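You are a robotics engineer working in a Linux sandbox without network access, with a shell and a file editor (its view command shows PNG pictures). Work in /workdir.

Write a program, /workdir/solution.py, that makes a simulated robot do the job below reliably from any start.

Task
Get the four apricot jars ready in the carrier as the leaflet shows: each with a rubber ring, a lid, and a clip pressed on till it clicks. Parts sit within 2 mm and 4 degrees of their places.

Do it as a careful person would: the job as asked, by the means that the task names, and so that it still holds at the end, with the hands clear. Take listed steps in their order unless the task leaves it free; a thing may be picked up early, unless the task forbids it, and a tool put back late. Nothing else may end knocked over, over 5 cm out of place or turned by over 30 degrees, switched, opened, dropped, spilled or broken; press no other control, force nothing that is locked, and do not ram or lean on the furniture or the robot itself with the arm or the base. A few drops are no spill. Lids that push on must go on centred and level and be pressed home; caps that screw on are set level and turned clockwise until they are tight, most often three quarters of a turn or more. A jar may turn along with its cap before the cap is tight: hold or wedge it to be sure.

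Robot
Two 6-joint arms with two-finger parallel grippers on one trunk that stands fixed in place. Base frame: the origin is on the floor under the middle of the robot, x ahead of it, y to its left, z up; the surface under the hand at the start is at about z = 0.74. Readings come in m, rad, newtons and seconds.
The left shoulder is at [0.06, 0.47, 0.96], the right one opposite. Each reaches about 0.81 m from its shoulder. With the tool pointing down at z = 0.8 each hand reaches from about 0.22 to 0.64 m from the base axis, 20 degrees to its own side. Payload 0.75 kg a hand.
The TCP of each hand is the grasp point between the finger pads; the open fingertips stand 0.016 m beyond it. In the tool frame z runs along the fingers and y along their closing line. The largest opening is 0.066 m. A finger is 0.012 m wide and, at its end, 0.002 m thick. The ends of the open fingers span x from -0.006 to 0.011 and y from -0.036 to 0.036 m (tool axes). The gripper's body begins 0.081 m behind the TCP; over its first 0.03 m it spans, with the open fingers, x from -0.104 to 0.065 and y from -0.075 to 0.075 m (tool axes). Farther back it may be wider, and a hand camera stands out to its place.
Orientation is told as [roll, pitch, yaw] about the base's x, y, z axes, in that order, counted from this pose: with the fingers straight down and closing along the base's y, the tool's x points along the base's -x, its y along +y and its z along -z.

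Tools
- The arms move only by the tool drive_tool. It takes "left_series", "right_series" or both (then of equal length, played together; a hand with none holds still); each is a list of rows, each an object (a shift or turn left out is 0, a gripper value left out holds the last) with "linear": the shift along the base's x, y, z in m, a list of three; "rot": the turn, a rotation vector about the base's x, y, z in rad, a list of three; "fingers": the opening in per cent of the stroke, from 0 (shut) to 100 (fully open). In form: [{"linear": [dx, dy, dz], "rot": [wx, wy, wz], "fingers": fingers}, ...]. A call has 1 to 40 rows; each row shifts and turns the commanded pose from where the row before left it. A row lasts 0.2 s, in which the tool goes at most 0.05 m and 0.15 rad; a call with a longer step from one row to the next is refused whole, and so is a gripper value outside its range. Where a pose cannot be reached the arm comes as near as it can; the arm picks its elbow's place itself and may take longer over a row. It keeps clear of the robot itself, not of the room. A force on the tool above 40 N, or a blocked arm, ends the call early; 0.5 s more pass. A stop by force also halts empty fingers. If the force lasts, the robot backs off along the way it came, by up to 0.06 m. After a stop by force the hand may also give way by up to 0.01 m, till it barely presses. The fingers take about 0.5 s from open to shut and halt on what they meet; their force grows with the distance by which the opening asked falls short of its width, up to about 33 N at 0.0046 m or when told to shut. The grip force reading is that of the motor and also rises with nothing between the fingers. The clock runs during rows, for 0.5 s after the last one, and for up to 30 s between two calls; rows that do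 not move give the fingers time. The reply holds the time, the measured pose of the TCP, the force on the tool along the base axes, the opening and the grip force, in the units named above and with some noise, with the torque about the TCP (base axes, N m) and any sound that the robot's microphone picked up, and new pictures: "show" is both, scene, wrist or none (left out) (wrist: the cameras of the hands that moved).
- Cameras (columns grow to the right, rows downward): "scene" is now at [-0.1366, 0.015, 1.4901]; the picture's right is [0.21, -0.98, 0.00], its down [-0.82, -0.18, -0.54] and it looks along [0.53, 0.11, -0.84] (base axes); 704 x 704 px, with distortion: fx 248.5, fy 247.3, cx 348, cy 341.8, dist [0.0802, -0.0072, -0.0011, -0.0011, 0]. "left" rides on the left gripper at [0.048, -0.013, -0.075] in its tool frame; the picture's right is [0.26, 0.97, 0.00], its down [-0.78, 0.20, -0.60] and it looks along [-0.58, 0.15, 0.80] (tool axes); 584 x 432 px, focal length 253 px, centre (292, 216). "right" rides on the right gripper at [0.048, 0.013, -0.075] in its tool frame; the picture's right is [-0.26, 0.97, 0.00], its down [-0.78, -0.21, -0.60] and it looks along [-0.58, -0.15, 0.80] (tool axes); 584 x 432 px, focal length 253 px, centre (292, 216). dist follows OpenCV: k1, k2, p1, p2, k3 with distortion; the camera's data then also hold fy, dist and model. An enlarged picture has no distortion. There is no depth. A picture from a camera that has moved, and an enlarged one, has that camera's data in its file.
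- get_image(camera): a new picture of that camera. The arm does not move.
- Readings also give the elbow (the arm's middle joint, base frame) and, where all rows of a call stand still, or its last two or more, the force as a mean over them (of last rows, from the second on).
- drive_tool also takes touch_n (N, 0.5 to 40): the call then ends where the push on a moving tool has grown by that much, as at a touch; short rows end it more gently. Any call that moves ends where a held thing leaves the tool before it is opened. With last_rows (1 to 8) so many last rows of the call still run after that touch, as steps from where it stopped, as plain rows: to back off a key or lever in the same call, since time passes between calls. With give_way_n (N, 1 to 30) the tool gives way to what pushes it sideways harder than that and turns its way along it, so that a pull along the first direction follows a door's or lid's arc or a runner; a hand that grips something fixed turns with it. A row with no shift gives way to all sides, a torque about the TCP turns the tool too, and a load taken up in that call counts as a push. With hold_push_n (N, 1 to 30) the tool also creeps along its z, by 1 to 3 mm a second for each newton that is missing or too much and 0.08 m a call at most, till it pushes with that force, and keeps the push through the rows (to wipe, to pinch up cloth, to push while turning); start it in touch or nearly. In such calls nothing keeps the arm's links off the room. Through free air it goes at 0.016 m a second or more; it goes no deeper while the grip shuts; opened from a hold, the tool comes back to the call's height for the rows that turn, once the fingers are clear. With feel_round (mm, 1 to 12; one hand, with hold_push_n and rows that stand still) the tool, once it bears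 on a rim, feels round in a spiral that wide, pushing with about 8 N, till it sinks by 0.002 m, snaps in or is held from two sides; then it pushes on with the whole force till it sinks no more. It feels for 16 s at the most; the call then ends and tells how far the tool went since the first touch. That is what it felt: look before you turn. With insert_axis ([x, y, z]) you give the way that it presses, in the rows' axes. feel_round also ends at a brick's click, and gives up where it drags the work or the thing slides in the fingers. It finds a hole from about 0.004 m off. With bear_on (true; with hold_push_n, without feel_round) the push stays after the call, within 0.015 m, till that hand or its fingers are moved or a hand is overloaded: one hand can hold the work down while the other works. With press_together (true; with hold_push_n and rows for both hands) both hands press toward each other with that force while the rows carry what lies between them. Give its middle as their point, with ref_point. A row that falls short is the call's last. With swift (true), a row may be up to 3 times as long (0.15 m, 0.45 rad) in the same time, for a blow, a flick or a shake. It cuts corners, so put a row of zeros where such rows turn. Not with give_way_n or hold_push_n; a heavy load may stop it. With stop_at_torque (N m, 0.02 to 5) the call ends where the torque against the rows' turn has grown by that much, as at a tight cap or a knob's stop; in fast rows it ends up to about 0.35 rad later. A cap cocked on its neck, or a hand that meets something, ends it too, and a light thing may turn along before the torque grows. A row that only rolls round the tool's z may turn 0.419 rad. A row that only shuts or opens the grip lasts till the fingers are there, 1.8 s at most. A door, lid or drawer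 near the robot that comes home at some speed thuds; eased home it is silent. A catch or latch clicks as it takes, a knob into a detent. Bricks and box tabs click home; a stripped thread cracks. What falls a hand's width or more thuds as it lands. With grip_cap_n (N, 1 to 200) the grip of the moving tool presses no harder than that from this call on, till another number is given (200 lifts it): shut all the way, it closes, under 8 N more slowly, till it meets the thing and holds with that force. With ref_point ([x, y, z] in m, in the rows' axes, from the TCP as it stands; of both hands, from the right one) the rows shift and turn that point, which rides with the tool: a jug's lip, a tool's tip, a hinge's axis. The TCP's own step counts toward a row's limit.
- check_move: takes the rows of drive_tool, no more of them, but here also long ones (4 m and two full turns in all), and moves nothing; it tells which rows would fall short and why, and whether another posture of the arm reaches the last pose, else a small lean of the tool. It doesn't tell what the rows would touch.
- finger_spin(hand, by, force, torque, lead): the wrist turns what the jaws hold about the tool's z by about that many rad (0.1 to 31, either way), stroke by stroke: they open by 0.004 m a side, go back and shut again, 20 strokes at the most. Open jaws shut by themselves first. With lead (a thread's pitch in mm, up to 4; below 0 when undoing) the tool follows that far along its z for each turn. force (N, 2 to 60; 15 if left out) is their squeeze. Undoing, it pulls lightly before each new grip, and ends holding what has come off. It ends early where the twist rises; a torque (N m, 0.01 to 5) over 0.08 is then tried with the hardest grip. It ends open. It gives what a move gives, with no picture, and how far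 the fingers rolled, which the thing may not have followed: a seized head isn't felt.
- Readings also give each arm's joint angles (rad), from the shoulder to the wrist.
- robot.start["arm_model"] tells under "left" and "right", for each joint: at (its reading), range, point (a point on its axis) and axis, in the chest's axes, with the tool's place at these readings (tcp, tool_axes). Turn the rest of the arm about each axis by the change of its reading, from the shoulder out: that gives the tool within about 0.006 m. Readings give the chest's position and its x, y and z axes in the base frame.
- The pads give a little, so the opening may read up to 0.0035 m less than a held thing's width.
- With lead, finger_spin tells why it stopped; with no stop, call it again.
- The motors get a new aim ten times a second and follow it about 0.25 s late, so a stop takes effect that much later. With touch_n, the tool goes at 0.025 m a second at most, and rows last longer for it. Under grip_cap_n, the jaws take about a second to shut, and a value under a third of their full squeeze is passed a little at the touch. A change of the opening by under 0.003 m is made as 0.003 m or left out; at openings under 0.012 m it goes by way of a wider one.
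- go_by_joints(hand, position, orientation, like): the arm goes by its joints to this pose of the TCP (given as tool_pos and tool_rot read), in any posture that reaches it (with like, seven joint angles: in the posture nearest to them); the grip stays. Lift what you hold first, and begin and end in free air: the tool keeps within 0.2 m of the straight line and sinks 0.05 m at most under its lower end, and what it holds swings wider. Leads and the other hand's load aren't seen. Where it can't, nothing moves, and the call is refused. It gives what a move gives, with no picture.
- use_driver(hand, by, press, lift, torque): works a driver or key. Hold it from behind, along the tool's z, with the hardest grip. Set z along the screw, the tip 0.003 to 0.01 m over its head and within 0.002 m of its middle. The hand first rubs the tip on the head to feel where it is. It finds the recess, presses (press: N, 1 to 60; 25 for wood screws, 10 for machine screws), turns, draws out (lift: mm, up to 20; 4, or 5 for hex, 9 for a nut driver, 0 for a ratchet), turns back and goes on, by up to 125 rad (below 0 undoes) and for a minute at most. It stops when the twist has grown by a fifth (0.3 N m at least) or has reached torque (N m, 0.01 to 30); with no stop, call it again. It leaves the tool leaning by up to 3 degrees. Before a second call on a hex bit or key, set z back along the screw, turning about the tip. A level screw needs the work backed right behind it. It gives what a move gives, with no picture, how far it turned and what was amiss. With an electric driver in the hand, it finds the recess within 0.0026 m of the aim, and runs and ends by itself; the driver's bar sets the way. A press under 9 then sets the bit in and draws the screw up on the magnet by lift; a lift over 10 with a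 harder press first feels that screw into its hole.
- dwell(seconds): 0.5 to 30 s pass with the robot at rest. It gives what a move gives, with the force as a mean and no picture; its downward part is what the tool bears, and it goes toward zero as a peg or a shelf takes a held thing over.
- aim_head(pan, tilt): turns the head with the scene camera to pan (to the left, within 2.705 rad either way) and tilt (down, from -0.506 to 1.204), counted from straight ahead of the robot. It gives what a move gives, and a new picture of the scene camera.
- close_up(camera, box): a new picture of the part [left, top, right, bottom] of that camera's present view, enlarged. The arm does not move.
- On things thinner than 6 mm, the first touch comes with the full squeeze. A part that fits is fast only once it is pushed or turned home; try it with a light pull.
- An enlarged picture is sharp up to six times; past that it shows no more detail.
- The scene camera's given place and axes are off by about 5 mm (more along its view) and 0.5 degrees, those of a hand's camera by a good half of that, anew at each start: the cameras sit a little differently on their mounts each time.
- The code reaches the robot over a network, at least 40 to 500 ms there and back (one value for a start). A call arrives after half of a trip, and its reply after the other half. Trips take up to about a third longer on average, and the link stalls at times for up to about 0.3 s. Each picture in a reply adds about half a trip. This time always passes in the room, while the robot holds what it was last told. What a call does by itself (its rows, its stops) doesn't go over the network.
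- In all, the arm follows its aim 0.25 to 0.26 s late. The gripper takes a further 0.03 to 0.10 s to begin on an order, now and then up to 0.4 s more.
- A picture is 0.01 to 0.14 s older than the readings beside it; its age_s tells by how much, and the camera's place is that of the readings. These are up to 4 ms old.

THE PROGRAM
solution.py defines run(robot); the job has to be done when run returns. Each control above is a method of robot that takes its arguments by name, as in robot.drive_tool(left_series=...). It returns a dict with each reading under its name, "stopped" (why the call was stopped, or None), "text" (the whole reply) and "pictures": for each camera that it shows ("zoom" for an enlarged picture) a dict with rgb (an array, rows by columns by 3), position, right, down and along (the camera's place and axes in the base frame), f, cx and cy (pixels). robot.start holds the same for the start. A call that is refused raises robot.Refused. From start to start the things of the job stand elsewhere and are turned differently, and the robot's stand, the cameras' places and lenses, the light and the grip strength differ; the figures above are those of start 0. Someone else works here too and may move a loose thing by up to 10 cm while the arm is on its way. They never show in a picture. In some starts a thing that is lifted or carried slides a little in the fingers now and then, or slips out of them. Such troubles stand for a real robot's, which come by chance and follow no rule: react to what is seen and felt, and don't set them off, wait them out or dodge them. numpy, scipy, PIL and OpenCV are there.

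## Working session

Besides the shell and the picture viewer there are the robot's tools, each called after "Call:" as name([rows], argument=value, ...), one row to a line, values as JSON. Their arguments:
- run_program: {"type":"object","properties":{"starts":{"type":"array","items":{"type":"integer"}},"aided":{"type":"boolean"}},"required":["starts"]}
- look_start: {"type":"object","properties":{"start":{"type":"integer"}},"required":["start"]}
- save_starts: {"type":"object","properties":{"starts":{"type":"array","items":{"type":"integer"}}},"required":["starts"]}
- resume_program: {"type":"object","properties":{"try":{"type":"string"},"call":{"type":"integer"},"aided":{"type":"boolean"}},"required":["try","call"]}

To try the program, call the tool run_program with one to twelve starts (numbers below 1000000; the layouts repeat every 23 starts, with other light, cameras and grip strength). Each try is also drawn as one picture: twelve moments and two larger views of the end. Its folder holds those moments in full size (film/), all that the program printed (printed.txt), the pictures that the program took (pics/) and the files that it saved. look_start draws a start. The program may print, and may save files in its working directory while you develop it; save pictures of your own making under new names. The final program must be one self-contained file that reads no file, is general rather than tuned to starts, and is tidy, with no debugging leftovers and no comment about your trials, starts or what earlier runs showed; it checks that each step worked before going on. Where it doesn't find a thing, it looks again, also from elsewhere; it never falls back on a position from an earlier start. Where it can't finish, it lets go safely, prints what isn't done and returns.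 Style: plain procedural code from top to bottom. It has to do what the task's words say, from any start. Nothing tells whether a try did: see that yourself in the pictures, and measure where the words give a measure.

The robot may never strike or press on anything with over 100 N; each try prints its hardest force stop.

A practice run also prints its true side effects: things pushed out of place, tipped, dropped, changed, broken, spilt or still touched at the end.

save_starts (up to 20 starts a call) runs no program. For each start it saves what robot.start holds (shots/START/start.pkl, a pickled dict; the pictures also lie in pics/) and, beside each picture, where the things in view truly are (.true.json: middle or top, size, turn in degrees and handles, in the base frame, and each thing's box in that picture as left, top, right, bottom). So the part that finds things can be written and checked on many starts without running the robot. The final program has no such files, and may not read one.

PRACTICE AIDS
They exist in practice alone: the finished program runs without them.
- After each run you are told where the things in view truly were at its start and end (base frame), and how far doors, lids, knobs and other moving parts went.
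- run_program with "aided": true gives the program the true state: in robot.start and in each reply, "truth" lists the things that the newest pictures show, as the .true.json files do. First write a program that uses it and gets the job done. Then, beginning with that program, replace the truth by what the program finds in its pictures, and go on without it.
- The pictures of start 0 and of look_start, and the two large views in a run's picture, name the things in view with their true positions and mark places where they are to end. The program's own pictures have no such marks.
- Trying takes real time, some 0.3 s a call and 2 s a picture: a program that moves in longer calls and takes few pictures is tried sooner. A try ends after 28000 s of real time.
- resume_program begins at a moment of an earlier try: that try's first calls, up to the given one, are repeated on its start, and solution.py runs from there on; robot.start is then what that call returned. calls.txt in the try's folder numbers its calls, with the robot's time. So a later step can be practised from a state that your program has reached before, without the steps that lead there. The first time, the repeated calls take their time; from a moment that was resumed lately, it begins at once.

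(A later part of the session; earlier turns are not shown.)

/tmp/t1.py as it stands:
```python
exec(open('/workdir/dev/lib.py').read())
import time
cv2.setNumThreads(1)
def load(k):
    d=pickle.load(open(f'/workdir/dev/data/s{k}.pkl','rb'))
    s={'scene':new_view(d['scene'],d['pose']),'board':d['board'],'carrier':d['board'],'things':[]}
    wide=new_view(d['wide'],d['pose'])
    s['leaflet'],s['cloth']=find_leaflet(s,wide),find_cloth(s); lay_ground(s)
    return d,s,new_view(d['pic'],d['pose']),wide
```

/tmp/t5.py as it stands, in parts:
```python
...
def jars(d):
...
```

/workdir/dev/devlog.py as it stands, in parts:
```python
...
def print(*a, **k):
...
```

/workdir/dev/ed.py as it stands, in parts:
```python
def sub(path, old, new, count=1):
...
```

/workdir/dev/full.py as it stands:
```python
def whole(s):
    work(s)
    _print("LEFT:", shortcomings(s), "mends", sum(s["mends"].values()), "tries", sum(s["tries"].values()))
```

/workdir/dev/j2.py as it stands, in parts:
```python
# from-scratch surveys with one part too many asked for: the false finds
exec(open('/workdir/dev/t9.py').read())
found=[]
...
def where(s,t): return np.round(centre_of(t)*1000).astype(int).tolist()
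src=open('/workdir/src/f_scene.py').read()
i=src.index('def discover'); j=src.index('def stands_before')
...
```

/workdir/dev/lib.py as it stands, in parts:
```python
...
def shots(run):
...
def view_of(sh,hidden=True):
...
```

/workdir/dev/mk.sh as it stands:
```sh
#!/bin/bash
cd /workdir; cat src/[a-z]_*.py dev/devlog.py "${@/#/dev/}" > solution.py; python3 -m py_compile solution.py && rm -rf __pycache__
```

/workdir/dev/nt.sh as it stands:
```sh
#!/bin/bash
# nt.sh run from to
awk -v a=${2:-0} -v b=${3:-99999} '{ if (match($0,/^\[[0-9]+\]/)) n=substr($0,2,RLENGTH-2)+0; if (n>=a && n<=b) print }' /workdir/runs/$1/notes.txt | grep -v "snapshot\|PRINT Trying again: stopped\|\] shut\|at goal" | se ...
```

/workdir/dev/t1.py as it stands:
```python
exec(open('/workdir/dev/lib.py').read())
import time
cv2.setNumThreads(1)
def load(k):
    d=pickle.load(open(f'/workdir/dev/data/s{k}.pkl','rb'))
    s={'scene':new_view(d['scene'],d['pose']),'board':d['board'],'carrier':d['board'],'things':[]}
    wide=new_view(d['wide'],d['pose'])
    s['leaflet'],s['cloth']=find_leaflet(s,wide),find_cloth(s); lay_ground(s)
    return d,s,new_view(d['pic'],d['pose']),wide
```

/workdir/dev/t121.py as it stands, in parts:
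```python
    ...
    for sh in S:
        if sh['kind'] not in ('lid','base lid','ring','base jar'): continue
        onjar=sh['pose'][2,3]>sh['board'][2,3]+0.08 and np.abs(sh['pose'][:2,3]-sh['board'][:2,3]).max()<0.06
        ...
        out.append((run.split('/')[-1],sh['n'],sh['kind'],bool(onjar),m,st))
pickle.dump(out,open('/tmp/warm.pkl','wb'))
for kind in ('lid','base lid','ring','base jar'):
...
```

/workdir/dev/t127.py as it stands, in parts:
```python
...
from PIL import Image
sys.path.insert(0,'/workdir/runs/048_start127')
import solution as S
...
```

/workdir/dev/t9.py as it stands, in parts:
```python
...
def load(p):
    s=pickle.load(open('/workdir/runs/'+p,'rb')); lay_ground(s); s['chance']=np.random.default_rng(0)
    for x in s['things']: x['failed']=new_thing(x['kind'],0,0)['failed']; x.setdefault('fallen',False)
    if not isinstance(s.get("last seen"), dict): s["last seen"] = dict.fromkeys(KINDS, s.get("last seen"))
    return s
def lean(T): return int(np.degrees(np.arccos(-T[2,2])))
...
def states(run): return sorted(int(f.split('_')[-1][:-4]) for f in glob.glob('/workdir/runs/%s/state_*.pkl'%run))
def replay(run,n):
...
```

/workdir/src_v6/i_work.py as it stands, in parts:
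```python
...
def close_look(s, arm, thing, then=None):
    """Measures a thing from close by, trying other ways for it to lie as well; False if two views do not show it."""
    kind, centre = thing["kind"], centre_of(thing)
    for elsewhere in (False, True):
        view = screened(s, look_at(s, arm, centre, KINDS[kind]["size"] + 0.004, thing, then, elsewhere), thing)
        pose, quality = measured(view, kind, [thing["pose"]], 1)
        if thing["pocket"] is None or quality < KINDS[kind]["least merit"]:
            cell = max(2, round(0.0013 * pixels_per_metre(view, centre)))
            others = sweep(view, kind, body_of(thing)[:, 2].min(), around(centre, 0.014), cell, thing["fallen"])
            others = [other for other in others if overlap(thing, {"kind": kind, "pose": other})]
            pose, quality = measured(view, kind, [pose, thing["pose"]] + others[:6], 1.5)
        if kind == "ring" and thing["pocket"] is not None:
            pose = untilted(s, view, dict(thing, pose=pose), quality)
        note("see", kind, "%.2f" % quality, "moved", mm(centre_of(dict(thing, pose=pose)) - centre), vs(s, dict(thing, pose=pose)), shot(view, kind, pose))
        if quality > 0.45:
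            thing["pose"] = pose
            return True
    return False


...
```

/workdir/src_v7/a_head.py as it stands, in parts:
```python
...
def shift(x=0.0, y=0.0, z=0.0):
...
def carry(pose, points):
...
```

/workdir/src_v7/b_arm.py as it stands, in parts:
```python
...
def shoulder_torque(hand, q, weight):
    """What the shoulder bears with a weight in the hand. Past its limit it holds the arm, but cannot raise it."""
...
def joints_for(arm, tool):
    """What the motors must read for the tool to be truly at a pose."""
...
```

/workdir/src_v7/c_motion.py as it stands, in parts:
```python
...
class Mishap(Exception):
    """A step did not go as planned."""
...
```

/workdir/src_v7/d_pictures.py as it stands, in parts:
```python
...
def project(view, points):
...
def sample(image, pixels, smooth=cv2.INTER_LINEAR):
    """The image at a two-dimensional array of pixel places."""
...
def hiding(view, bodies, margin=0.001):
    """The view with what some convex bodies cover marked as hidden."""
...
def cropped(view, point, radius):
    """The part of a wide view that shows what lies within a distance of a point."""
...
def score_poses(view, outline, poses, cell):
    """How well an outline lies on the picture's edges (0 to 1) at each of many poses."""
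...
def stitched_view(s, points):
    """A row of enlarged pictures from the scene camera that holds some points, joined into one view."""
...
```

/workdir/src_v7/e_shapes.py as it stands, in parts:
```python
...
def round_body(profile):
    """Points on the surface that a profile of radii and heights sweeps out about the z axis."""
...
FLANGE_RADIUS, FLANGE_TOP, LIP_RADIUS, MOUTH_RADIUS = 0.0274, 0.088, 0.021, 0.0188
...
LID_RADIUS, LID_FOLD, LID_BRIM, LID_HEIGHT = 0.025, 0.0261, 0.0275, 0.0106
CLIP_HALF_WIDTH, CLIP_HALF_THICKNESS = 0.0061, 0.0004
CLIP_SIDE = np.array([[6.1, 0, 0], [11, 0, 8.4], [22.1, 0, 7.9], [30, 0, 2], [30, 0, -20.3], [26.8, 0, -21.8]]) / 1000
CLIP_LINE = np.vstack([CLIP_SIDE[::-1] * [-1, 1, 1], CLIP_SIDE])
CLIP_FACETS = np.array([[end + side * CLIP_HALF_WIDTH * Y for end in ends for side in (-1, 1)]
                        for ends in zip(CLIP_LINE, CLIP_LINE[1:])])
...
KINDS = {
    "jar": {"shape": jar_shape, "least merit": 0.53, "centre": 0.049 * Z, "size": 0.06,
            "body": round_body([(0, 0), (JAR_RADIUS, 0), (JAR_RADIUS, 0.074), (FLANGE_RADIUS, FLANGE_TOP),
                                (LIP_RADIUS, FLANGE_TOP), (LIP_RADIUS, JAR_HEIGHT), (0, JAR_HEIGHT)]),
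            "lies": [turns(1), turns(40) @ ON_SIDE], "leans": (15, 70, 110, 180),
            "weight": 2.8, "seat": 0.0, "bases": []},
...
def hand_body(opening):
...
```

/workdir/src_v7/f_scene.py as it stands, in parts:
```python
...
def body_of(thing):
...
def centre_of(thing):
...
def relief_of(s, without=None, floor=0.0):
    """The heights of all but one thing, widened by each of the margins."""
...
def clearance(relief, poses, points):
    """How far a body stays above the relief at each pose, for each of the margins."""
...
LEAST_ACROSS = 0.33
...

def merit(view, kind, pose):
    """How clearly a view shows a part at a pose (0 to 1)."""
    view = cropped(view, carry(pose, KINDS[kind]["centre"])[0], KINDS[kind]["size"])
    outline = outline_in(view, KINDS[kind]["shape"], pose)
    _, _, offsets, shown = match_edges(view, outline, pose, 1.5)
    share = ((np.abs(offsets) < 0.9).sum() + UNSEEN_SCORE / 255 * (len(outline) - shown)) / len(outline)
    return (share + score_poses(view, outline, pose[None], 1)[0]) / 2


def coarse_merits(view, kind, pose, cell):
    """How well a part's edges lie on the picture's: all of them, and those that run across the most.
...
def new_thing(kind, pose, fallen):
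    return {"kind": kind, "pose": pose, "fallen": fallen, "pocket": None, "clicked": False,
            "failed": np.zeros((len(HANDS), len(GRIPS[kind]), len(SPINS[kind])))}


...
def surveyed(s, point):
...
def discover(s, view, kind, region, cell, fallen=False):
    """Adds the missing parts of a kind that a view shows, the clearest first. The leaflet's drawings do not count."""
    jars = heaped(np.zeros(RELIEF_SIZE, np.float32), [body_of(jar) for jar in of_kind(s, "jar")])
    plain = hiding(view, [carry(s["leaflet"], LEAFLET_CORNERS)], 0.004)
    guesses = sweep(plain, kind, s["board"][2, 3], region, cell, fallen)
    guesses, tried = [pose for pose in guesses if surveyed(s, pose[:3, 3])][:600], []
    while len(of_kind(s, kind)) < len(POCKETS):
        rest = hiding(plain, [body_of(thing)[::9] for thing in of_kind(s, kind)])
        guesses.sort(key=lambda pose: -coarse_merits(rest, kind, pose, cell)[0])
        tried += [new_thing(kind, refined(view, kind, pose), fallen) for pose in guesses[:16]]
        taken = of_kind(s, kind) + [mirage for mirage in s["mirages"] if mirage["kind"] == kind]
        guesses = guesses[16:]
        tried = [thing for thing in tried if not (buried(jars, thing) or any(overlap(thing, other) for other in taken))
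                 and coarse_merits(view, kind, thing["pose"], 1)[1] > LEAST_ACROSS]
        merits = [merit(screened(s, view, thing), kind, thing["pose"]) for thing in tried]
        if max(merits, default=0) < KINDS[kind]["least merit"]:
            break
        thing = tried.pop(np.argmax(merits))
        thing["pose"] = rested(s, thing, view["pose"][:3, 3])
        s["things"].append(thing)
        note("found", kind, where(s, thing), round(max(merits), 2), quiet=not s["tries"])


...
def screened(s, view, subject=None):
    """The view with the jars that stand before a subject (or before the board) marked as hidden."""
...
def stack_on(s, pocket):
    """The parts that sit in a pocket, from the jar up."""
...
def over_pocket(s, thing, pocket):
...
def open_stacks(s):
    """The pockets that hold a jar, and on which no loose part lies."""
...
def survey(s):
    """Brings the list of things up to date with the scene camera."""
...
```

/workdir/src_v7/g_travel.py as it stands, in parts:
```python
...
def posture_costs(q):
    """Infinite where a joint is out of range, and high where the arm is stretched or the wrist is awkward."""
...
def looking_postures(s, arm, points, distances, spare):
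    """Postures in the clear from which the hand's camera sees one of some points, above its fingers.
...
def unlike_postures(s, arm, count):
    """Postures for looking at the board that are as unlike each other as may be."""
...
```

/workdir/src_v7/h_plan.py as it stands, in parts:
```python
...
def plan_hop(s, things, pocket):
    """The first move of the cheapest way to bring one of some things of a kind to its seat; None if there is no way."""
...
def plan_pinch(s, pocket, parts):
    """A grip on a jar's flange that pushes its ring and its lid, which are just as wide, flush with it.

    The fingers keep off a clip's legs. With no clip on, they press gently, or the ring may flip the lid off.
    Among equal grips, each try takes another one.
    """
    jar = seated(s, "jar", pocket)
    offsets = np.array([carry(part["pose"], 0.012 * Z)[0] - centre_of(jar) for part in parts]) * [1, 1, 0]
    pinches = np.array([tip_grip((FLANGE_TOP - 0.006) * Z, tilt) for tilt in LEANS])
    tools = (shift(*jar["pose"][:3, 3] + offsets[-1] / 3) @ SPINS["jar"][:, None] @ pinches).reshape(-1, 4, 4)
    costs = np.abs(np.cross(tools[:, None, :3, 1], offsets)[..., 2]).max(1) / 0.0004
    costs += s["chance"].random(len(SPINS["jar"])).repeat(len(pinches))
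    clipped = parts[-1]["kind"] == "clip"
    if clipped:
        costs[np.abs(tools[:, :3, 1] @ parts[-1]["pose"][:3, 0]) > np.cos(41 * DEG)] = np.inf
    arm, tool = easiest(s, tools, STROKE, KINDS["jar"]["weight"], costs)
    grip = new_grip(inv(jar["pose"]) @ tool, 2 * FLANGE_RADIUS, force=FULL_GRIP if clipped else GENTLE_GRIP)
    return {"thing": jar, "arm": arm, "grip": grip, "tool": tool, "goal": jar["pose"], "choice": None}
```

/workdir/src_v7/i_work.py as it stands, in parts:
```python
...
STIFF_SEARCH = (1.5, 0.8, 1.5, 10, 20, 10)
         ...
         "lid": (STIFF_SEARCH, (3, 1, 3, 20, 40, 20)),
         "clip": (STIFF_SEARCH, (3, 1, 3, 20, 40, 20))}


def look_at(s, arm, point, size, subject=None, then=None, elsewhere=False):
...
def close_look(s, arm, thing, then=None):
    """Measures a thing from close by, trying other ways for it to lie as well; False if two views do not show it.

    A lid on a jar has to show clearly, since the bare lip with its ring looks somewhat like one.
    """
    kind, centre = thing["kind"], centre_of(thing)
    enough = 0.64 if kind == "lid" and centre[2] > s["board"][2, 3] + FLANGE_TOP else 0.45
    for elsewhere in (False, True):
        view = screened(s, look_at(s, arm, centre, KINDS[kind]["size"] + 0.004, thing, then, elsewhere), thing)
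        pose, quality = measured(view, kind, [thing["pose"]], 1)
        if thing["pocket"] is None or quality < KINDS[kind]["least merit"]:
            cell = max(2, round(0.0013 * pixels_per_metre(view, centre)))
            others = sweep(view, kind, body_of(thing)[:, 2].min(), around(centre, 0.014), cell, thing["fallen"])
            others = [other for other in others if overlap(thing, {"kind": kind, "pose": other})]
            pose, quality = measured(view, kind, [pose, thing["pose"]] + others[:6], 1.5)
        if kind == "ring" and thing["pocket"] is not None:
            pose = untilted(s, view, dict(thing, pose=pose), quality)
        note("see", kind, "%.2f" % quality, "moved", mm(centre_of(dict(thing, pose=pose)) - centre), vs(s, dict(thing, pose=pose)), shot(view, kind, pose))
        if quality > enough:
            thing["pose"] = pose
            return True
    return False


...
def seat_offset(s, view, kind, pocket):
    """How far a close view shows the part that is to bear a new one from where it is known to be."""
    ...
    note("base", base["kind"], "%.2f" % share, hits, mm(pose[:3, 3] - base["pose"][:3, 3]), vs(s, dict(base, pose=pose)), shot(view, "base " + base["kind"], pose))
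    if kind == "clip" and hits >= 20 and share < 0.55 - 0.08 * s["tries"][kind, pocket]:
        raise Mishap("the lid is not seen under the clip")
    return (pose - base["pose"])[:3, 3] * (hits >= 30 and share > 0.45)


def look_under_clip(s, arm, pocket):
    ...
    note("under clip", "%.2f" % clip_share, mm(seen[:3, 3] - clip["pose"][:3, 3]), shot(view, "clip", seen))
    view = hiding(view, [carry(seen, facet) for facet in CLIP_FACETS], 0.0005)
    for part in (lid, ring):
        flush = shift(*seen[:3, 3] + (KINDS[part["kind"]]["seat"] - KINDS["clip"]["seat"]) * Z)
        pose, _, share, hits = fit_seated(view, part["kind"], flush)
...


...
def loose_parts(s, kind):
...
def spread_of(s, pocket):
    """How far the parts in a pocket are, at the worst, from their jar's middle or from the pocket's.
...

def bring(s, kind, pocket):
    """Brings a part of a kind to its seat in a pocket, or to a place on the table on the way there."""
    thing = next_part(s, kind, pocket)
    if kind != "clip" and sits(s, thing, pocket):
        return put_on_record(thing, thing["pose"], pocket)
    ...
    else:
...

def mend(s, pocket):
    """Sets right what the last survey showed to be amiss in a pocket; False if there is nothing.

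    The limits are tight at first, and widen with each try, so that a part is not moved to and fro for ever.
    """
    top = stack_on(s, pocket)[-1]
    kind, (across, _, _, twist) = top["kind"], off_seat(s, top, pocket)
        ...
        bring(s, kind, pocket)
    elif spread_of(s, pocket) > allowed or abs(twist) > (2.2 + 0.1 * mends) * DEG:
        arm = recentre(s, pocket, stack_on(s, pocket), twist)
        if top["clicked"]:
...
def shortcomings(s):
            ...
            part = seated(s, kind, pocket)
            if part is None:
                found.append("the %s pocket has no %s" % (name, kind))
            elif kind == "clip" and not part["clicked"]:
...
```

```bash
cd /workdir && cat > dev/t122.py <<'E'
exec(open('/workdir/dev/t9.py').read())
out=pickle.load(open('/tmp/warm.pkl','rb'))
print([(o[0],o[1],round(o[4],2),o[5].round(2).tolist()) for o in out if 'lid' in o[2] and o[5][2]>0.35 and o[4]>0.45])
FACE=round_body([(0,LID_HEIGHT/2),(0.02,LID_HEIGHT/2)])[::4]
def stats(view,pose):
    px=project(view,carry(pose,FACE))[None]
    ok=(sample(view['hidden'],px,cv2.INTER_NEAREST)[0]==0)&((px[0]>0)&(px[0]<view['size'])).all(1)
    if ok.sum()<10: return None
    r,g,b=np.log(sample(view['image'],px)[0][ok]+10).T
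    return np.percentile(r-b,[30,50,70,90])
res={}
for run in sorted(glob.glob('/workdir/runs/04[07]_start*')):
    run=run.split('/')[-1]
    for n in states(run)[3::2]:
        try:
            s=replay(run,n); view=stitched_view(s,carry(s['board'],SURVEYED))
        except Exception as e: continue
        for p in range(4):
            st=stack_on(s,p)
            if st:
                x=stats(screened(s,view,st[0]),shift(*st[0]['pose'][:3,3]+0.092*Z))
                if x is not None: res.setdefault(st[-1]['kind'],[]).append((run,n,p,x))
        for t in loose_parts(s,'lid'):
            x=stats(screened(s,view,t),t['pose'])
            if x is not None: res.setdefault('loose',[]).append((run,n,-1,x))
for k,v in res.items():
    A=np.array([o[3] for o in v]); print(k,len(A)); print(np.percentile(A,[0,1,5,50,95,99,100],axis=0).T.round(2))
    if k in('lid','clip','loose'): print([(o[:3],o[3][2].round(2)) for o in v if o[3][2]>0.4][:20])
E
time python3 dev/t122.py
```

```text
[('039_start47', 498, np.float64(0.8), [0.33, 0.37, 0.39, 0.46]), ('040_start71', 534, np.float64(0.77), [0.28, 0.33, 0.36, 0.38]), ('047_start106', 915, np.float64(0.7), [0.55, 1.05, 1.53, 1.57]), ('047_start106', 922, np.float64(0.62), [0.52, 1.45, 1.53, 1.56]), ('047_start106', 924, np.float64(0.58), [0.44, 1.48, 1.54, 1.6])]
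loose 721
[[-0.12 -0.12 -0.09  0.03  0.1   0.13  0.44]
 [-0.12 -0.11 -0.06  0.04  0.12  0.14  0.52]
 [-0.11 -0.08 -0.04  0.06  0.14  0.15  1.11]
 [-0.11 -0.06 -0.04  0.07  0.16  0.18  1.59]]
[(('047_start106', 916, -1), np.float64(1.11)), (('047_start106', 950, -1), np.float64(0.45))]
jar 290
[[-0.07 -0.07 -0.04  0.18  0.31  0.35  0.37]
 [-0.02  0.03  0.06  0.32  0.5   0.54  0.56]
 [ 0.07  0.09  0.16  0.6   1.12  1.16  1.2 ]
 [ 0.17  0.18  0.31  1.09  1.5   1.57  1.62]]
ring 248
[[-0.    0.    0.04  0.24  0.35  0.38  0.39]
 [ 0.07  0.08  0.16  0.34  0.49  0.52  0.54]
 [ 0.21  0.26  0.29  0.62  1.2   1.25  1.28]
 [ 0.42  0.44  0.54  1.34  1.6   1.67  1.7 ]]
lid 450
[[-0.07 -0.07 -0.05  0.04  0.12  0.14  0.35]
 [-0.06 -0.06 -0.05  0.04  0.14  0.15  0.52]
 [-0.05 -0.05 -0.04  0.05  0.14  0.16  1.19]
 [-0.04 -0.04 -0.04  0.06  0.15  0.16  1.53]]
[(('047_start106', 797, 3), np.float64(1.19)), (('047_start106', 846, 3), np.float64(1.19)), (('047_start106', 887, 3), np.float64(1.18))]
clip 467
[[-0.08 -0.08 -0.07  0.03  0.09  0.12  0.13]
 [-0.07 -0.07 -0.06  0.04  0.09  0.14  0.14]
 [-0.06 -0.06 -0.05  0.05  0.11  0.15  0.15]
 [-0.05 -0.04 -0.04  0.06  0.13  0.16  0.16]]
[]
real	0m52.158s
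user	1m30.576s
sys	0m1.068s
```

```bash
cd /workdir && cat > dev/t123.py <<'E'
exec(open('/workdir/dev/t9.py').read())
FACES=[round_body([(a,z),(r,z)])[::3] for a,r,z in ((0,0.02,0.005),(0,0.022,0.0),(0,0.024,0),(0,0.022,-0.002),(0,0.019,-0.004))]
def stats(view,pose):
    o=[]
    for FACE in FACES:
        px=project(view,carry(pose,FACE))[None]
        ok=(sample(view['hidden'],px,cv2.INTER_NEAREST)[0]==0)&((px[0]>0)&(px[0]<view['size'])).all(1)
        if ok.sum()<10: return None
        r,g,b=np.log(sample(view['image'],px)[0][ok]+10).T
        o.append((r-b>0.55).mean())
    return np.array(o)
res={}
for run in sorted(glob.glob('/workdir/runs/04[07]_start*')):
    for sh in shots(run):
        if sh['kind'] not in ('lid','base lid','ring'): continue
        onjar=0.101>sh['pose'][2,3]-sh['board'][2,3]-(0.003 if 'lid' in sh['kind'] else 0)>0.08 and np.abs(sh['pose'][:2,3]-sh['board'][:2,3]).max()<0.06
        pose=sh['pose']
        if sh['kind']=='ring':
            if not onjar: continue
            pose=shift(*pose[:3,3]+0.0024*Z)
        v=view_of(sh); x=stats(v,pose)
        if x is not None and (sh['kind']=='ring' or merit(v,'lid',pose)>0.45): res.setdefault('close %s %s'%(sh['kind'],onjar),[]).append((run[-12:],sh['n'],0,x))
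    run=run.split('/')[-1]
    for n in states(run)[3::2]:
        try:
            s=replay(run,n); view=stitched_view(s,carry(s['board'],SURVEYED))
        except Exception as e: continue
        for p in range(4):
            st=stack_on(s,p)
            if st:
                x=stats(screened(s,view,st[0]),shift(*st[0]['pose'][:3,3]+0.092*Z))
                if x is not None: res.setdefault(st[-1]['kind'],[]).append((run,n,p,x))
for k,v in res.items():
    A=np.array([o[3] for o in v]); print(k,len(A)); print(np.percentile(A,[0,1,5,50,95,99,100],axis=0).T.round(2))
    if 'lid' in k or 'clip' in k: print([(o[:3],float(o[3][1].round(2))) for o in v if o[3][1]>0.06][:20])
E
time python3 dev/t123.py
```

```text
close ring True 95
[[0.43 0.46 0.51 0.6  0.68 0.73 0.76]
 [0.4  0.41 0.46 0.55 0.64 0.68 0.7 ]
 [0.41 0.44 0.47 0.56 0.65 0.69 0.74]
 [0.41 0.43 0.48 0.58 0.66 0.71 0.73]
 [0.57 0.59 0.63 0.74 0.83 0.87 0.9 ]]
close lid False 319
[[0.   0.   0.   0.   0.   0.   0.02]
 [0.   0.   0.   0.   0.   0.   0.05]
 [0.   0.   0.   0.   0.   0.01 0.05]
 [0.   0.   0.   0.   0.   0.01 0.06]
 [0.   0.   0.   0.   0.   0.   0.01]]
[]
close lid True 432
[[0.   0.   0.   0.   0.   0.   0.71]
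 [0.   0.   0.   0.   0.   0.01 0.75]
 [0.   0.   0.   0.   0.02 0.04 0.69]
 [0.   0.   0.   0.   0.01 0.02 0.77]
 [0.   0.   0.   0.   0.   0.   0.81]]
[(('047_start106', 915, 0), 0.75), (('047_start106', 922, 0), 0.7), (('047_start106', 924, 0), 0.69)]
close base lid True 100
[[0.   0.   0.   0.   0.   0.   0.  ]
 [0.   0.   0.   0.   0.   0.01 0.01]
 [0.   0.   0.   0.   0.02 0.02 0.03]
 [0.   0.   0.   0.   0.01 0.02 0.02]
 [0.   0.   0.   0.   0.09 0.19 0.26]]
[]
jar 290
[[0.   0.   0.01 0.33 0.46 0.48 0.5 ]
 [0.   0.   0.01 0.29 0.41 0.43 0.5 ]
 [0.   0.   0.01 0.24 0.35 0.38 0.51]
 [0.   0.   0.01 0.29 0.43 0.43 0.53]
 [0.   0.   0.01 0.38 0.52 0.54 0.63]]
ring 248
[[0.03 0.05 0.09 0.33 0.45 0.46 0.48]
 [0.04 0.04 0.09 0.31 0.42 0.44 0.45]
 [0.1  0.11 0.16 0.35 0.46 0.49 0.5 ]
 [0.04 0.05 0.12 0.36 0.48 0.49 0.5 ]
 [0.04 0.05 0.1  0.4  0.53 0.55 0.57]]
lid 450
[[0.   0.   0.   0.   0.   0.   0.45]
 [0.   0.   0.   0.   0.   0.02 0.41]
 [0.   0.   0.   0.   0.01 0.03 0.44]
 [0.   0.   0.   0.   0.01 0.03 0.45]
 [0.   0.   0.   0.   0.   0.04 0.52]]
[(('047_start106', 797, 3), 0.41), (('047_start106', 846, 3), 0.41), (('047_start106', 887, 3), 0.4)]
clip 467
[[0.   0.   0.   0.   0.   0.   0.  ]
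 [0.   0.   0.   0.   0.   0.03 0.03]
 [0.   0.   0.   0.   0.01 0.02 0.03]
 [0.   0.   0.   0.   0.01 0.03 0.03]
 [0.   0.   0.   0.   0.   0.03 0.04]]
[]
real	1m18.794s
user	1m59.758s
sys	0m0.927s
```

```bash
cd /workdir && cat dev/ed.py; cat > /tmp/e1.py <<'E'
exec(open('/workdir/dev/ed.py').read())
sub('e_shapes.py','''CLIP_HALF_WIDTH, CLIP_HALF_THICKNESS = 0.0061, 0.0004
''','''LID_FACE = round_body([(0, 0), (0.024, 0)])[::3]
CLIP_HALF_WIDTH, CLIP_HALF_THICKNESS = 0.0061, 0.0004
''')
sub('f_scene.py','''def merit(view, kind, pose):
    """How clearly a view shows a part at a pose (0 to 1)."""
''','''def uncovered(view, lid_pose):
    """The share of a lid's face at which a view shows the red of a ring or the orange of fruit instead of tin."""
    pixels = project(view, carry(lid_pose, LID_FACE))[None]
    shown = (sample(view["hidden"], pixels, cv2.INTER_NEAREST) == 0) & ((pixels > 0) & (pixels < view["size"])).all(2)
    red, _, blue = sample(view["image"], pixels)[shown].T + 10
    return (red > 2 * blue).sum() / max(len(red), 30)


def merit(view, kind, pose):
    """How clearly a view shows a part at a pose (up to 1). By its edges alone, an open jar may pass for a lid."""
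''')
sub('f_scene.py','''    return (share + score_poses(view, outline, pose[None], 1)[0]) / 2
''','''    doubt = 4 * max(0, uncovered(view, pose) - 0.04) if kind == "lid" else 0
    return (share + score_poses(view, outline, pose[None], 1)[0]) / 2 - doubt
''')
sub('f_scene.py','''                 and coarse_merits(view, kind, thing["pose"], 1)[1] > LEAST_ACROSS]
''','''                 and coarse_merits(cropped(view, centre_of(thing), size), kind, thing["pose"], 1)[1] > LEAST_ACROSS]
''')
sub('f_scene.py','''    guesses, tried = [pose for pose in guesses if surveyed(s, pose[:3, 3])][:600], []
''','''    guesses, tried, size = [pose for pose in guesses if surveyed(s, pose[:3, 3])][:600], [], KINDS[kind]["size"]
''')
sub('i_work.py','''    """Measures a thing from close by, trying other ways for it to lie as well; False if two views do not show it.

    A lid on a jar has to show clearly, since the bare lip with its ring looks somewhat like one.
    """
    kind, centre = thing["kind"], centre_of(thing)
    enough = 0.64 if kind == "lid" and centre[2] > s["board"][2, 3] + FLANGE_TOP else 0.45
''','''    """Measures a thing from close by, trying other ways for it to lie as well; False if two views do not show it."""
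    kind, centre = thing["kind"], centre_of(thing)
''')
sub('i_work.py','if quality > enough:','if quality > 0.45:')
sub('i_work.py','''    if kind == "clip" and hits >= 20 and share < 0.55 - 0.08 * s["tries"][kind, pocket]:
        raise Mishap("the lid is not seen under the clip")
''','''    if kind == "clip" and uncovered(view, base["pose"]) > OPEN_JAR:
        raise Mishap("the lid is not seen under the clip")
''')
sub('i_work.py','''         "clip": (STIFF_SEARCH, (3, 1, 3, 20, 40, 20))}
''','''         "clip": (STIFF_SEARCH, (3, 1, 3, 20, 40, 20))}
OPEN_JAR = 0.2
''')
sub('i_work.py','''    view = hiding(view, [carry(seen, facet) for facet in CLIP_FACETS], 0.0005)
''','''    view = hiding(view, [carry(seen, facet) for facet in CLIP_FACETS], 0.0005)
    lid["missing"] = uncovered(view, lid["pose"]) > OPEN_JAR
''')
sub('f_scene.py','''"pocket": None, "clicked": False,
''','''"pocket": None, "clicked": False, "missing": False,
''')
sub('i_work.py','''            if part is None:
                found''','''            if part is None or part["missing"]:
                found''')
sub('i_work.py','''def mend(s, pocket):
    """Sets right what the last survey showed to be amiss in a pocket; False if there is nothing.

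    The limits are tight at first, and widen with each try, so that a part is not moved to and fro for ever.
    """
''','''def mend(s, pocket, finishing=False):
    """Sets right what the last survey showed to be amiss in a pocket; False if there is nothing.

    A jar with its clip on is only centred when finishing, as no lids then lie loose on the jars beside it.
    The limits are tight at first, and widen with each try, so that a part is not moved to and fro for ever.
    """
''')
sub('i_work.py','''    elif spread_of(s, pocket) > allowed or abs(twist) > (2.2 + 0.1 * mends) * DEG:
''','''    elif (kind != "clip" or finishing) and (spread_of(s, pocket) > allowed or abs(twist) > (2.2 + 0.1 * mends) * DEG):
''')
sub('i_work.py','''                bring(s, kind, pocket)
                return True
    return False
''','''                bring(s, kind, pocket)
                return True
    return any(mend(s, pocket, True) for pocket in open_stacks(s))
''')
sub('h_plan.py','''    The fingers keep off a clip's legs. With no clip on, they press gently, or the ring may flip the lid off.
    Among equal grips, each try takes another one.
''','''    The fingers keep off a clip's legs, and well off the other jars. With no clip on, they press gently, or the
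    ring may flip the lid off. Among equal grips, each try takes another one.
''')
sub('h_plan.py','''    clipped = parts[-1]["kind"] == "clip"
''','''    others = relief_of(dict(s, things=[thing for thing in s["things"] if not over_pocket(s, thing, pocket)]))
    costs += np.interp(clearance(others, tools, hand_body(STROKE))[:, 1], (0, 0.006), (10, 0))
    clipped = parts[-1]["kind"] == "clip"
''')
E
python3 /tmp/e1.py && sed -i "s/x.setdefault('fallen',False)/x.setdefault('fallen',False); x.setdefault('missing',False)/" dev/t9.py && python3 dev/final.py && sed -e "s#sys.path.insert(0,'/workdir/runs/048_start127')#sys.path.insert(0,'/workdir')#" dev/t127.py > dev/t127b.py && python3 dev/t127b.py | head -3
```

```text
def sub(path, old, new, count=1):
    path='/workdir/src/'+path if '/' not in path else path
    s=open(path).read(); assert s.count(old)>=1, (path, old); open(path,'w').write(s.replace(old,new,count))
def between(path, a, b, new):
    path='/workdir/src/'+path if '/' not in path else path
    s=open(path).read(); i=s.index(a); j=s.index(b,i) if b else len(s); open(path,'w').write(s[:i]+new+s[j:])
2271 lines
board [0.53487588 0.0814733  0.74246192] 0.45999956130981445 173.564
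13.487730503082275 262.292
jar [0.522 0.282 0.791]
```

```bash
cd /workdir && cat > dev/t124.py <<'E'
exec(open('/workdir/dev/t9.py').read())
import tracemalloc, resource
print('base',resource.getrusage(0).ru_maxrss/1000)
tracemalloc.start()
def peak(name,f):
    tracemalloc.reset_peak(); b=tracemalloc.get_traced_memory()[0]; t=time.process_time(); r=f(); c,p=tracemalloc.get_traced_memory()
    print('%-14s peak %.0f MB kept %.0f  %.1fs rss %.0f'%(name,(p-b)/1e6,(c-b)/1e6,time.process_time()-t,resource.getrusage(0).ru_maxrss/1000)); return r
run='047_start106'; N=states(run)
s=replay(run,N[0]); peak('survey0',lambda:survey(s))
peak('unlike',lambda:unlike_postures(s,s['left'],14))
for kind in KINDS:
    s=replay(run,N[3])
    peak('hop '+kind,lambda:plan_hop(s,loose_parts(s,kind),0) if kind=='jar' else None)
for n in N[8::8]:
    s=replay(run,n); peak('survey',lambda:survey(s))
    for layer,kind in enumerate(KINDS):
        P=[p for p in range(4) if len(stack_on(s,p))==layer]
        if P and loose_parts(s,kind): peak('hop '+kind,lambda:plan_hop(s,loose_parts(s,kind),P[0])); break
    peak('pinch',lambda:plan_pinch(s,0,stack_on(s,0)))
    peak('look',lambda:looking_postures(s,s['left'],s['board'][None,:3,3],np.array([.15,.19,.24]),0.01))
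E
python3 dev/t124.py
```

```text
base 93.344
survey0        peak 153 MB kept 1  30.7s rss 276
unlike         peak 24 MB kept 0  0.1s rss 276
hop jar        peak 34 MB kept 0  0.4s rss 276
hop ring       peak 0 MB kept 0  0.0s rss 276
hop lid        peak 0 MB kept 0  0.0s rss 276
hop clip       peak 0 MB kept 0  0.0s rss 276Traceback (most recent call last):
  File "/workdir/dev/t124.py", line 15, in <module>
    s=replay(run,n); peak('survey',lambda:survey(s))
                     ~~~~^^^^^^^^^^^^^^^^^^^^^^^^^^^
  File "/workdir/dev/t124.py", line 6, in peak
    tracemalloc.reset_peak(); b=tracemalloc.get_traced_memory()[0]; t=time.process_time(); r=f(); c,p=tracemalloc.get_traced_memory()
                                                                                             ~^^
  File "/workdir/dev/t124.py", line 15, in <lambda>
    s=replay(run,n); peak('survey',lambda:survey(s))
                                          ~~~~~~^^^
  File "<string>", line 1250, in survey
  File "<string>", line 1231, in review_stack
NameError: name 'seat_note' is not defined. Did you mean: 'seat_pose'?
```

```bash
cd /workdir && sed -i 's/^where=vs=shot=mm=lambda \*a:.*/where=vs=shot=mm=seat_note=fresh=lambda *a:""/' dev/lib.py && python3 dev/t124.py 2>&1 | tail -32
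```

```text
base 93.64
survey0        peak 153 MB kept 1  29.8s rss 276
unlike         peak 24 MB kept 0  0.1s rss 276
hop jar        peak 34 MB kept 0  0.4s rss 276
hop ring       peak 0 MB kept 0  0.0s rss 276
hop lid        peak 0 MB kept 0  0.0s rss 276
hop clip       peak 0 MB kept 0  0.0s rss 276
survey         peak 94 MB kept 0  0.7s rss 276
hop ring       peak 33 MB kept 0  0.3s rss 276
pinch          peak 33 MB kept 0  0.1s rss 276
look           peak 24 MB kept 0  0.1s rss 276
survey         peak 95 MB kept 0  0.7s rss 276
hop lid        peak 33 MB kept 0  0.1s rss 276
pinch          peak 33 MB kept 0  0.1s rss 276
look           peak 24 MB kept 0  0.1s rss 276
survey         peak 95 MB kept 0  8.5s rss 276
hop clip       peak 33 MB kept 0  0.1s rss 276
pinch          peak 33 MB kept 0  0.1s rss 276
look           peak 24 MB kept 0  0.1s rss 276
survey         peak 95 MB kept 0  3.7s rss 276
hop lid        peak 33 MB kept 0  1.2s rss 276
pinch          peak 33 MB kept 0  0.1s rss 276
look           peak 24 MB kept 0  0.1s rss 276
survey         peak 95 MB kept 0  0.6s rss 276
pinch          peak 33 MB kept 0  0.1s rss 276
look           peak 24 MB kept 0  0.1s rss 276
```

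```bash
cd /workdir && cat dev/cases.py dev/r1.py; W=170 bash dev/nt.sh 047_start106 700 800 | grep -v "under\|landed\|press"; python3 -c "
exec(open('/workdir/dev/t9.py').read())
print([n for n in states('047_start106') if 680<n<930])"
```

```text
CASES = [("040_start69", 237, 5)]
def experiment(robot):
    global MOST_STEPS
    best = []
    for run, n, steps in CASES:
        L = pickle.load(open("/workdir/runs/%s/log.pkl" % run, "rb"))
        d = [d for d in L if d["n"] <= n and "time_s" in d][-1]
        best.append((abs(d["time_s"] - robot.start.get("time_s", -99)), run, n, steps))
    _, run, n, MOST_STEPS = min(best); _print(min(best))
    whole(resume(robot, "/workdir/runs/%s/state_%d.pkl" % (run, n)))
[709] see clip 0.75 moved (0.5 -0.5 -1.4) err (0.6 -0.1 -1.5) tilt 90/90 
[709] PLAN clip 2 @-215,34,-4 t90 right 8 0 tilt 45 cost 1.1 seat
[712] hover clip 0.76/0.76 moved (0.2 0.1 0.2) err (0.8 -0.0 -1.3) tilt 90/90 
[722] hold clip 0.62/0.62 (0.6 -0.7 2.0 -14.3 -59.0 -13.3) err (-0.0 0.5 -1.0) tilt 3/3 
[722] base lid 0.49 17 (-1.0 -0.4 0.0) err (-1.4 -1.1 0.1) tilt 0/0 
[733] TEXT heard: snap
[743] SEAT 2 0.78 j(-1.5 -0.4) r(-1.0 0.1) l(-2.1 -1.0) c(-1.5 -0.4) tw 0.5 TRUE (-1 -0 0.0) (-2 -0 0.4) (-2 -1 -0.2) (-1 -0 0.1) tilt 0 yaw 90
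[754] recentre clip 1 (0.1 -0.2 0.0) twist 0.4 left tilt 48 closing [0.87 0.5 ] F [ 2. -2. -0.] open 54.0
[772] SEAT 1 0.72 j(-1.4 0.2) r(-1.2 -0.3) l(-1.6 0.7) c(-1.4 0.2) tw -0.5 TRUE (-1 0 0.0) (-1 0 0.4) (-2 0 -0.2) (-1 0 0.1) tilt 0 yaw 89
[772] SEAT 3 0.55 j(0.5 0.8) r(1.2 0.7) l(0.7 0.9) tw 0.0 TRUE (-1 1 0.0) (-0 1 0.4) ??
[772] gone clip @-83,160,15 t0 0.3609489597365664
[772] found clip @-81,166,15 t0 0.8
[783] recentre clip 1 (1.2 -0.3 0.0) twist -0.5 left tilt 48 closing [0.86 0.51] F [ 2. -1.  0.] open 53.8
[702, 739, 768, 797, 825, 846, 868, 887, 908, 916, 925]
```

```bash
cd /workdir && cat > dev/t125.py <<'E'
exec(open('/workdir/dev/t9.py').read())
from scipy.spatial import cKDTree
heights=np.arange(0.0155,-0.075,-0.002)
spans = np.transpose([np.interp(-heights, -FINGER[:, 0], FINGER[:, k]) for k in range(1, 5)])
B=np.vstack([[[x, side * (STROKE / 2 + y), z] for z, span in zip(heights, spans) for side in (-1, 1) for x in np.linspace(*span[:2], 10) for y in span[2:]],GRIPPER])
for run in sorted(glob.glob('/workdir/runs/047_start*')):
    run=run.split('/')[-1]; s=load('%s/state_%d.pkl'%(run,states(run)[-1])); o=[]
    for p in range(4):
        T=cKDTree(np.vstack([body_of(t) for t in s['things'] if t['pocket']!=p])); r=[]
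        for k in range(4):
            plan=plan_pinch(s,p,stack_on(s,p)); t=plan['tool']; q=joints_for(plan['arm'],t)
            r.append((round(1000*T.query(carry(t,B))[0].min()),plan['arm']['hand'][0],lean(t),round(float(posture_costs(q)),1),round(float(shoulder_torque(plan['arm']['hand'],q,2.8)-SHOULDER_LIMIT),1)))
        o.append(min(r))
    print(run,'cy %.3f'%s['board'][1,3],o)
E
python3 dev/t125.py; echo 'CASES = [("047_start106", 768, 5)]' > dev/cases.py; bash dev/mk.sh full.py cases.py r1.py
```

```text
047_start104 cy 0.081 [(7, 'l', 37, 0.4, 0.3), (10, 'l', 27, 0.0, -0.5), (7, 'l', 37, 0.0, -1.1), (30, 'l', 27, 0.0, -2.0)]
047_start105 cy 0.028 [(10, 'r', 43, 0.0, 0.2), (14, 'l', 37, 0.0, -0.3), (15, 'l', 27, 0.2, -0.1), (26, 'l', 11, 0.0, -0.6)]
047_start106 cy -0.035 [(9, 'r', 27, 0.1, -0.0), (7, 'l', 48, 0.3, -0.1), (17, 'r', 21, 0.0, -0.5), (26, 'l', 30, 0.0, -0.6)]
047_start107 cy -0.024 [(14, 'r', 37, 0.0, -0.3), (7, 'l', 48, 0.2, -0.1), (17, 'r', 30, 0.0, -0.6), (16, 'r', 30, 0.0, -0.1)]
047_start108 cy -0.026 [(11, 'r', 27, 0.2, -0.0), (6, 'l', 48, 0.3, -0.1), (23, 'r', 14, 0.0, -0.7), (7, 'r', 37, 0.0, -0.5)]
047_start109 cy 0.018 [(10, 'r', 43, 0.1, -0.0), (9, 'l', 27, 0.1, -0.1), (14, 'l', 27, 0.3, -0.2), (27, 'l', 11, 0.0, -0.7)]
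047_start110 cy -0.019 [(14, 'r', 37, 0.0, -0.1), (11, 'l', 43, 0.1, -0.0), (23, 'r', 21, 0.0, -0.8), (29, 'l', 30, 0.0, -0.8)]
047_start112 cy -0.082 [(10, 'r', 27, 0.0, -0.5), (10, 'r', 37, 0.2, 0.2), (16, 'r', 14, 0.0, -0.7), (22, 'r', 27, 0.0, -0.4)]
047_start113 cy -0.079 [(9, 'r', 27, 0.0, -0.6), (7, 'r', 37, 0.1, 0.2), (25, 'r', 0, 0.0, -0.8), (20, 'r', 21, 0.0, -0.6)]
047_start114 cy 0.085 [(7, 'l', 37, 0.1, 0.2), (10, 'l', 27, 0.0, -0.6), (14, 'l', 27, 0.1, -1.0), (17, 'l', 14, 0.0, -0.9)]
047_start115 cy 0.032 [(6, 'r', 48, 0.3, -0.1), (10, 'l', 27, 0.1, -0.0), (25, 'r', 30, 0.0, -0.5), (22, 'l', 11, 0.0, -0.6)]
047_start134 cy 0.121 [(15, 'l', 30, 0.0, -0.1), (15, 'l', 14, 0.0, -0.6), (7, 'l', 37, 0.1, -1.9), (15, 'l', 30, 0.0, -1.4)]
```

Call:
resume_program(try="047_start106", call=768, aided=true)

```text
start 106: the program ran to its end; ended at 2096 s after 130 calls; force stops 0; side effects: none; picture: runs/052_start106/film.png
truly, at the start (base frame, m): jar carrier middle [0.54, -0.025, 0.764], turned -90.0 degrees; apricot jar middle [0.607, 0.248, 0.798], turned 149.0 degrees; rubber ring middle [0.645, -0.19, 0.761], turned -90.0 degrees; tin lid middle [0.645, -0.355, 0.754], turned -90.0 degrees; apricot jar middle [0.614, 0.344, 0.798], turned -61.0 degrees; rubber ring middle [0.645, -0.265, 0.761], turned -90.0 degrees; tin lid middle [0.545, -0.362, 0.754], turned 106.0 degrees; apricot jar middle [0.525, 0.175, 0.798], turned -90.0 degrees; rubber ring middle [0.573, -0.19, 0.761], turned -90.0 degrees; tin lid middle [0.416, -0.299, 0.752], turned -82.0 degrees; apricot jar middle [0.525, 0.265, 0.798], turned -90.0 degrees; rubber ring middle [0.573, -0.265, 0.761], turned -90.0 degrees; tin lid middle [0.497, -0.275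, 0.754], turned -90.0 degrees; spring clip middle [0.455, 0.135, 0.767], turned -90.0 degrees; spring clip middle [0.483, 0.338, 0.755], turned -147.0 degrees; spring clip middle [0.414, 0.301, 0.752], turned -87.0 degrees
truly, at the end (base frame, m): jar carrier middle [0.54, -0.025, 0.764], turned -90.0 degrees; apricot jar middle [0.493, -0.07, 0.806], turned -162.0 degrees; rubber ring middle [0.493, 0.019, 0.847], turned -35.0 degrees; tin lid middle [0.584, -0.071, 0.854], turned 6.0 degrees; apricot jar middle [0.584, 0.021, 0.806], turned -9.0 degrees; rubber ring middle [0.584, 0.021, 0.847], turned -104.0 degrees; tin lid middle [0.494, 0.019, 0.854], turned -160.0 degrees; apricot jar middle [0.584, -0.07, 0.806], turned -28.0 degrees; tin lid middle [0.584, 0.021, 0.854], turned 131.0 degrees; apricot jar middle [0.493, 0.02, 0.806], turned 105.0 degrees; tin lid middle [0.493, -0.071, 0.854], turned -89.0 degrees; spring clip middle [0.493, 0.02, 0.854], turned -90.0 degrees; spring clip middle [0.584, 0.021, 0.854], turned 90.0 degrees; spring clip middle [0.493, -0.07, 0.854], turned 91.0 degrees; spring clip middle [0.584, -0.07, 0.854], turned 91.0 degrees; bottling board middle [0.555, -0.025, 0.756], turned -90.0 degrees
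(0.3999999999998636, '047_start106', 768, 5)
Traceback (most recent call last):
  File "solution.py", line 2337, in run
    try: experiment(robot)
         ~~~~~~~~~~^^^^^^^
  File "solution.py", line 2401, in experiment
    whole(resume(robot, "/workdir/runs/%s/state_%d.pkl" % (run, n)))
    ~~~~~^^^^^^^^^^^^^^^^^^^^^^^^^^^^^^^^^^^^^^^^^^^^^^^^^^^^^^^^^^^
  File "solution.py", line 2391, in whole
    _print("LEFT:", shortcomings(s), "mends", sum(s["mends"].values()), "tries", sum(s["tries"].values()))
                    ~~~~~~~~~~~~^^^
  File "solution.py", line 2263, in shortcomings
    if part is None or part["missing"]:
                       ~~~~^^^^^^^^^^^
KeyError: 'missing'

calls 898 pictures 29 real 2181 s cpu 27 s rss 211 MB
```

```bash
cd /workdir && W=150 bash dev/nt.sh 052_start106 768 900 | grep -v "landed\|press\|under" | head -30; cat > /tmp/e2.py <<'E'
exec(open('/workdir/dev/ed.py').read())
sub('h_plan.py','''    costs += np.interp(clearance(others, tools, hand_body(STROKE))[:, 1], (0, 0.006), (10, 0))
''','''    costs += (clearance(others, tools, hand_body(STROKE)) < 0.004) @ np.array([4, 6, 2, 0])
''')
E
python3 /tmp/e2.py; python3 dev/t125.py; grep -n "def resume" -A16 dev/full.py
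```

```text
[772] SEAT 0 0.74 j(-0.6 -0.3) r(-0.4 -0.5) l(-0.1 -0.7) c(-0.6 -0.3) tw 0.6 TRUE (-1 -0 0.0) (-1 -0 0.4) (-1 -1 -0.2) ??
[772] SEAT 1 0.72 j(-1.1 0.1) r(-1.0 -0.4) l(-1.4 0.6) c(-1.1 0.1) tw -0.7 TRUE (-1 0 0.0) (-1 0 0.4) (-2 0 -0.2) (-1 0 0.1) tilt 0 yaw 89
[772] SEAT 2 0.76 j(-1.4 -0.4) r(-0.9 0.1) l(-2.1 -1.1) c(-1.4 -0.4) tw 0.4 TRUE (-1 -0 0.0) (-2 -0 0.4) (-2 -1 -0.2) (-1 -0 0.1) tilt 0 yaw 90
[772] SEAT 3 -1.36 j(0.5 0.8) r(1.2 0.7) l(0.7 0.9) tw 0.0 TRUE (-1 1 0.0) (-0 1 0.4) ??
[772] gone clip @-83,160,15 t0 0.3397801544860368
[772] found clip @-81,166,16 t0 0.81
[775] see lid -1.59 moved (0.4 -1.7 1.5) err ? 
[777] see lid -1.61 moved (2.7 -0.8 -2.3) err ? 
[777] PRINT Setback: the lid is not where it was put
[781] SEAT 3 0.69 j(-0.9 1.4) r(-0.0 0.6) tw 0.0 TRUE (-1 1 0.0) (-0 1 0.4) tilt 0 yaw -35
[781] found lid @-95,108,10 t170 0.69
[784] see lid 0.70 moved (-0.9 -1.0 2.0) err (-1.7 -0.4 2.3) tilt 168/169 
[784] PLAN lid 3 @-96,107,12 t168 right 21 0 tilt 54 cost 8.1 @-215,-175,33 t66
[787] hover lid 0.84/0.87 moved (0.6 0.3 -2.3) err (-1.1 -0.1 -0.0) tilt 169/169 
[798] hold lid 0.69/0.69 (0.8 -0.1 -1.4 -0.2 4.0 0.6) err (-0.5 1.6 0.0) tilt 66/66 
[809] gone lid @-215,-175,33 t66 0.00024509803921568627
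[809] found lid @-218,-139,-4 t1 0.93
[812] see lid 0.93 moved (-0.0 0.2 -0.9) err (-0.3 -0.3 -0.8) tilt 0/0 
[812] PLAN lid 3 @-218,-138,-5 t0 right 1 8 tilt 28 cost 0.2 seat
[815] hover lid 0.94/0.94 moved (0.1 0.0 -0.1) err (-0.2 -0.3 -0.8) tilt 1/0 
[824] hold lid 0.82/0.82 (-0.3 -0.5 -0.0 5.7 -9.9 2.9) err (-0.1 0.1 -0.4) tilt 1/1 
[824] base jar 0.67 2 (2.6 -1.9 0.0) err (2.9 -1.6 -0.0) tilt 0/0 
[835] see lid 0.93 moved (-0.3 -1.1 -0.3) err (-0.0 0.1 -0.1) tilt 0/0 
[835] inspect lid (1.1 0.3) 0.0 TRUE (-1.0 0.0 -0.2) tilt 0 yaw -160
[839] SEAT 3 0.91 j(-0.8 1.4) r(-0.0 0.6) l(-1.1 0.3) tw 0.0 TRUE (-1 0 0.0) (-1 0 0.4) (-1 0 -0.2) tilt 0 yaw -160
[842] see clip 0.77 moved (-0.8 -0.1 1.1) err (-0.1 -0.5 -1.0) tilt 0/0 
[842] PLAN clip 3 @-82,165,17 t0 left 9 0 tilt 30 cost 1.3 seat
[845] hover clip 0.66/0.66 moved (-0.1 -0.1 -0.5) err (-0.2 -0.6 -1.5) tilt 0/0 
[856] hold clip 0.62/0.63 (-0.9 -0.6 1.5 -8.1 0.7 -5.1) err (-0.2 -0.3 -1.4) tilt 0/0 
[856] base lid 1.00 30 (-0.1 -0.1 -0.1) err (-0.2 0.1 -0.1) tilt 0/0 
047_start104 cy 0.081 [(10, 'l', 37, 0.1, 0.2), (11, 'l', 37, 0.0, -0.7), (7, 'l', 37, 0.0, -1.1), (30, 'l', 27, 0.0, -2.0)]
047_start105 cy 0.028 [(10, 'r', 43, 0.0, 0.2), (14, 'l', 37, 0.0, -0.3), (15, 'l', 27, 0.2, -0.1), (26, 'l', 11, 0.0, -0.6)]
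047_start106 cy -0.035 [(9, 'r', 27, 0.1, -0.0), (7, 'l', 48, 0.3, -0.1), (17, 'r', 21, 0.0, -0.5), (26, 'l', 30, 0.0, -0.6)]
047_start107 cy -0.024 [(14, 'r', 37, 0.0, -0.3), (7, 'l', 48, 0.2, -0.1), (17, 'r', 30, 0.0, -0.6), (16, 'r', 30, 0.0, -0.1)]
047_start108 cy -0.026 [(11, 'r', 27, 0.2, -0.0), (6, 'l', 48, 0.3, -0.1), (23, 'r', 14, 0.0, -0.7), (7, 'r', 37, 0.0, -0.5)]
047_start109 cy 0.018 [(10, 'r', 43, 0.1, -0.0), (13, 'l', 37, 0.0, -0.2), (14, 'l', 27, 0.3, -0.2), (27, 'l', 11, 0.0, -0.7)]
047_start110 cy -0.019 [(14, 'r', 37, 0.0, -0.1), (11, 'l', 43, 0.1, -0.0), (23, 'r', 21, 0.0, -0.8), (29, 'l', 30, 0.0, -0.8)]
047_start112 cy -0.082 [(15, 'r', 37, 0.0, -0.5), (10, 'r', 37, 0.2, 0.2), (16, 'r', 14, 0.0, -0.7), (22, 'r', 27, 0.0, -0.4)]
047_start113 cy -0.079 [(14, 'r', 27, 0.0, -0.4), (14, 'r', 37, 0.8, 0.3), (25, 'r', 0, 0.0, -0.8), (20, 'r', 21, 0.0, -0.6)]
047_start114 cy 0.085 [(7, 'l', 37, 0.1, 0.2), (15, 'l', 27, 0.0, -0.4), (14, 'l', 27, 0.1, -1.0), (17, 'l', 14, 0.0, -0.9)]
047_start115 cy 0.032 [(6, 'r', 48, 0.3, -0.1), (15, 'l', 37, 0.0, -0.1), (25, 'r', 30, 0.0, -0.5), (22, 'l', 11, 0.0, -0.6)]
047_start134 cy 0.121 [(15, 'l', 30, 0.0, -0.1), (15, 'l', 14, 0.0, -0.6), (7, 'l', 37, 0.1, -1.9), (15, 'l', 30, 0.0, -1.4)]
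```

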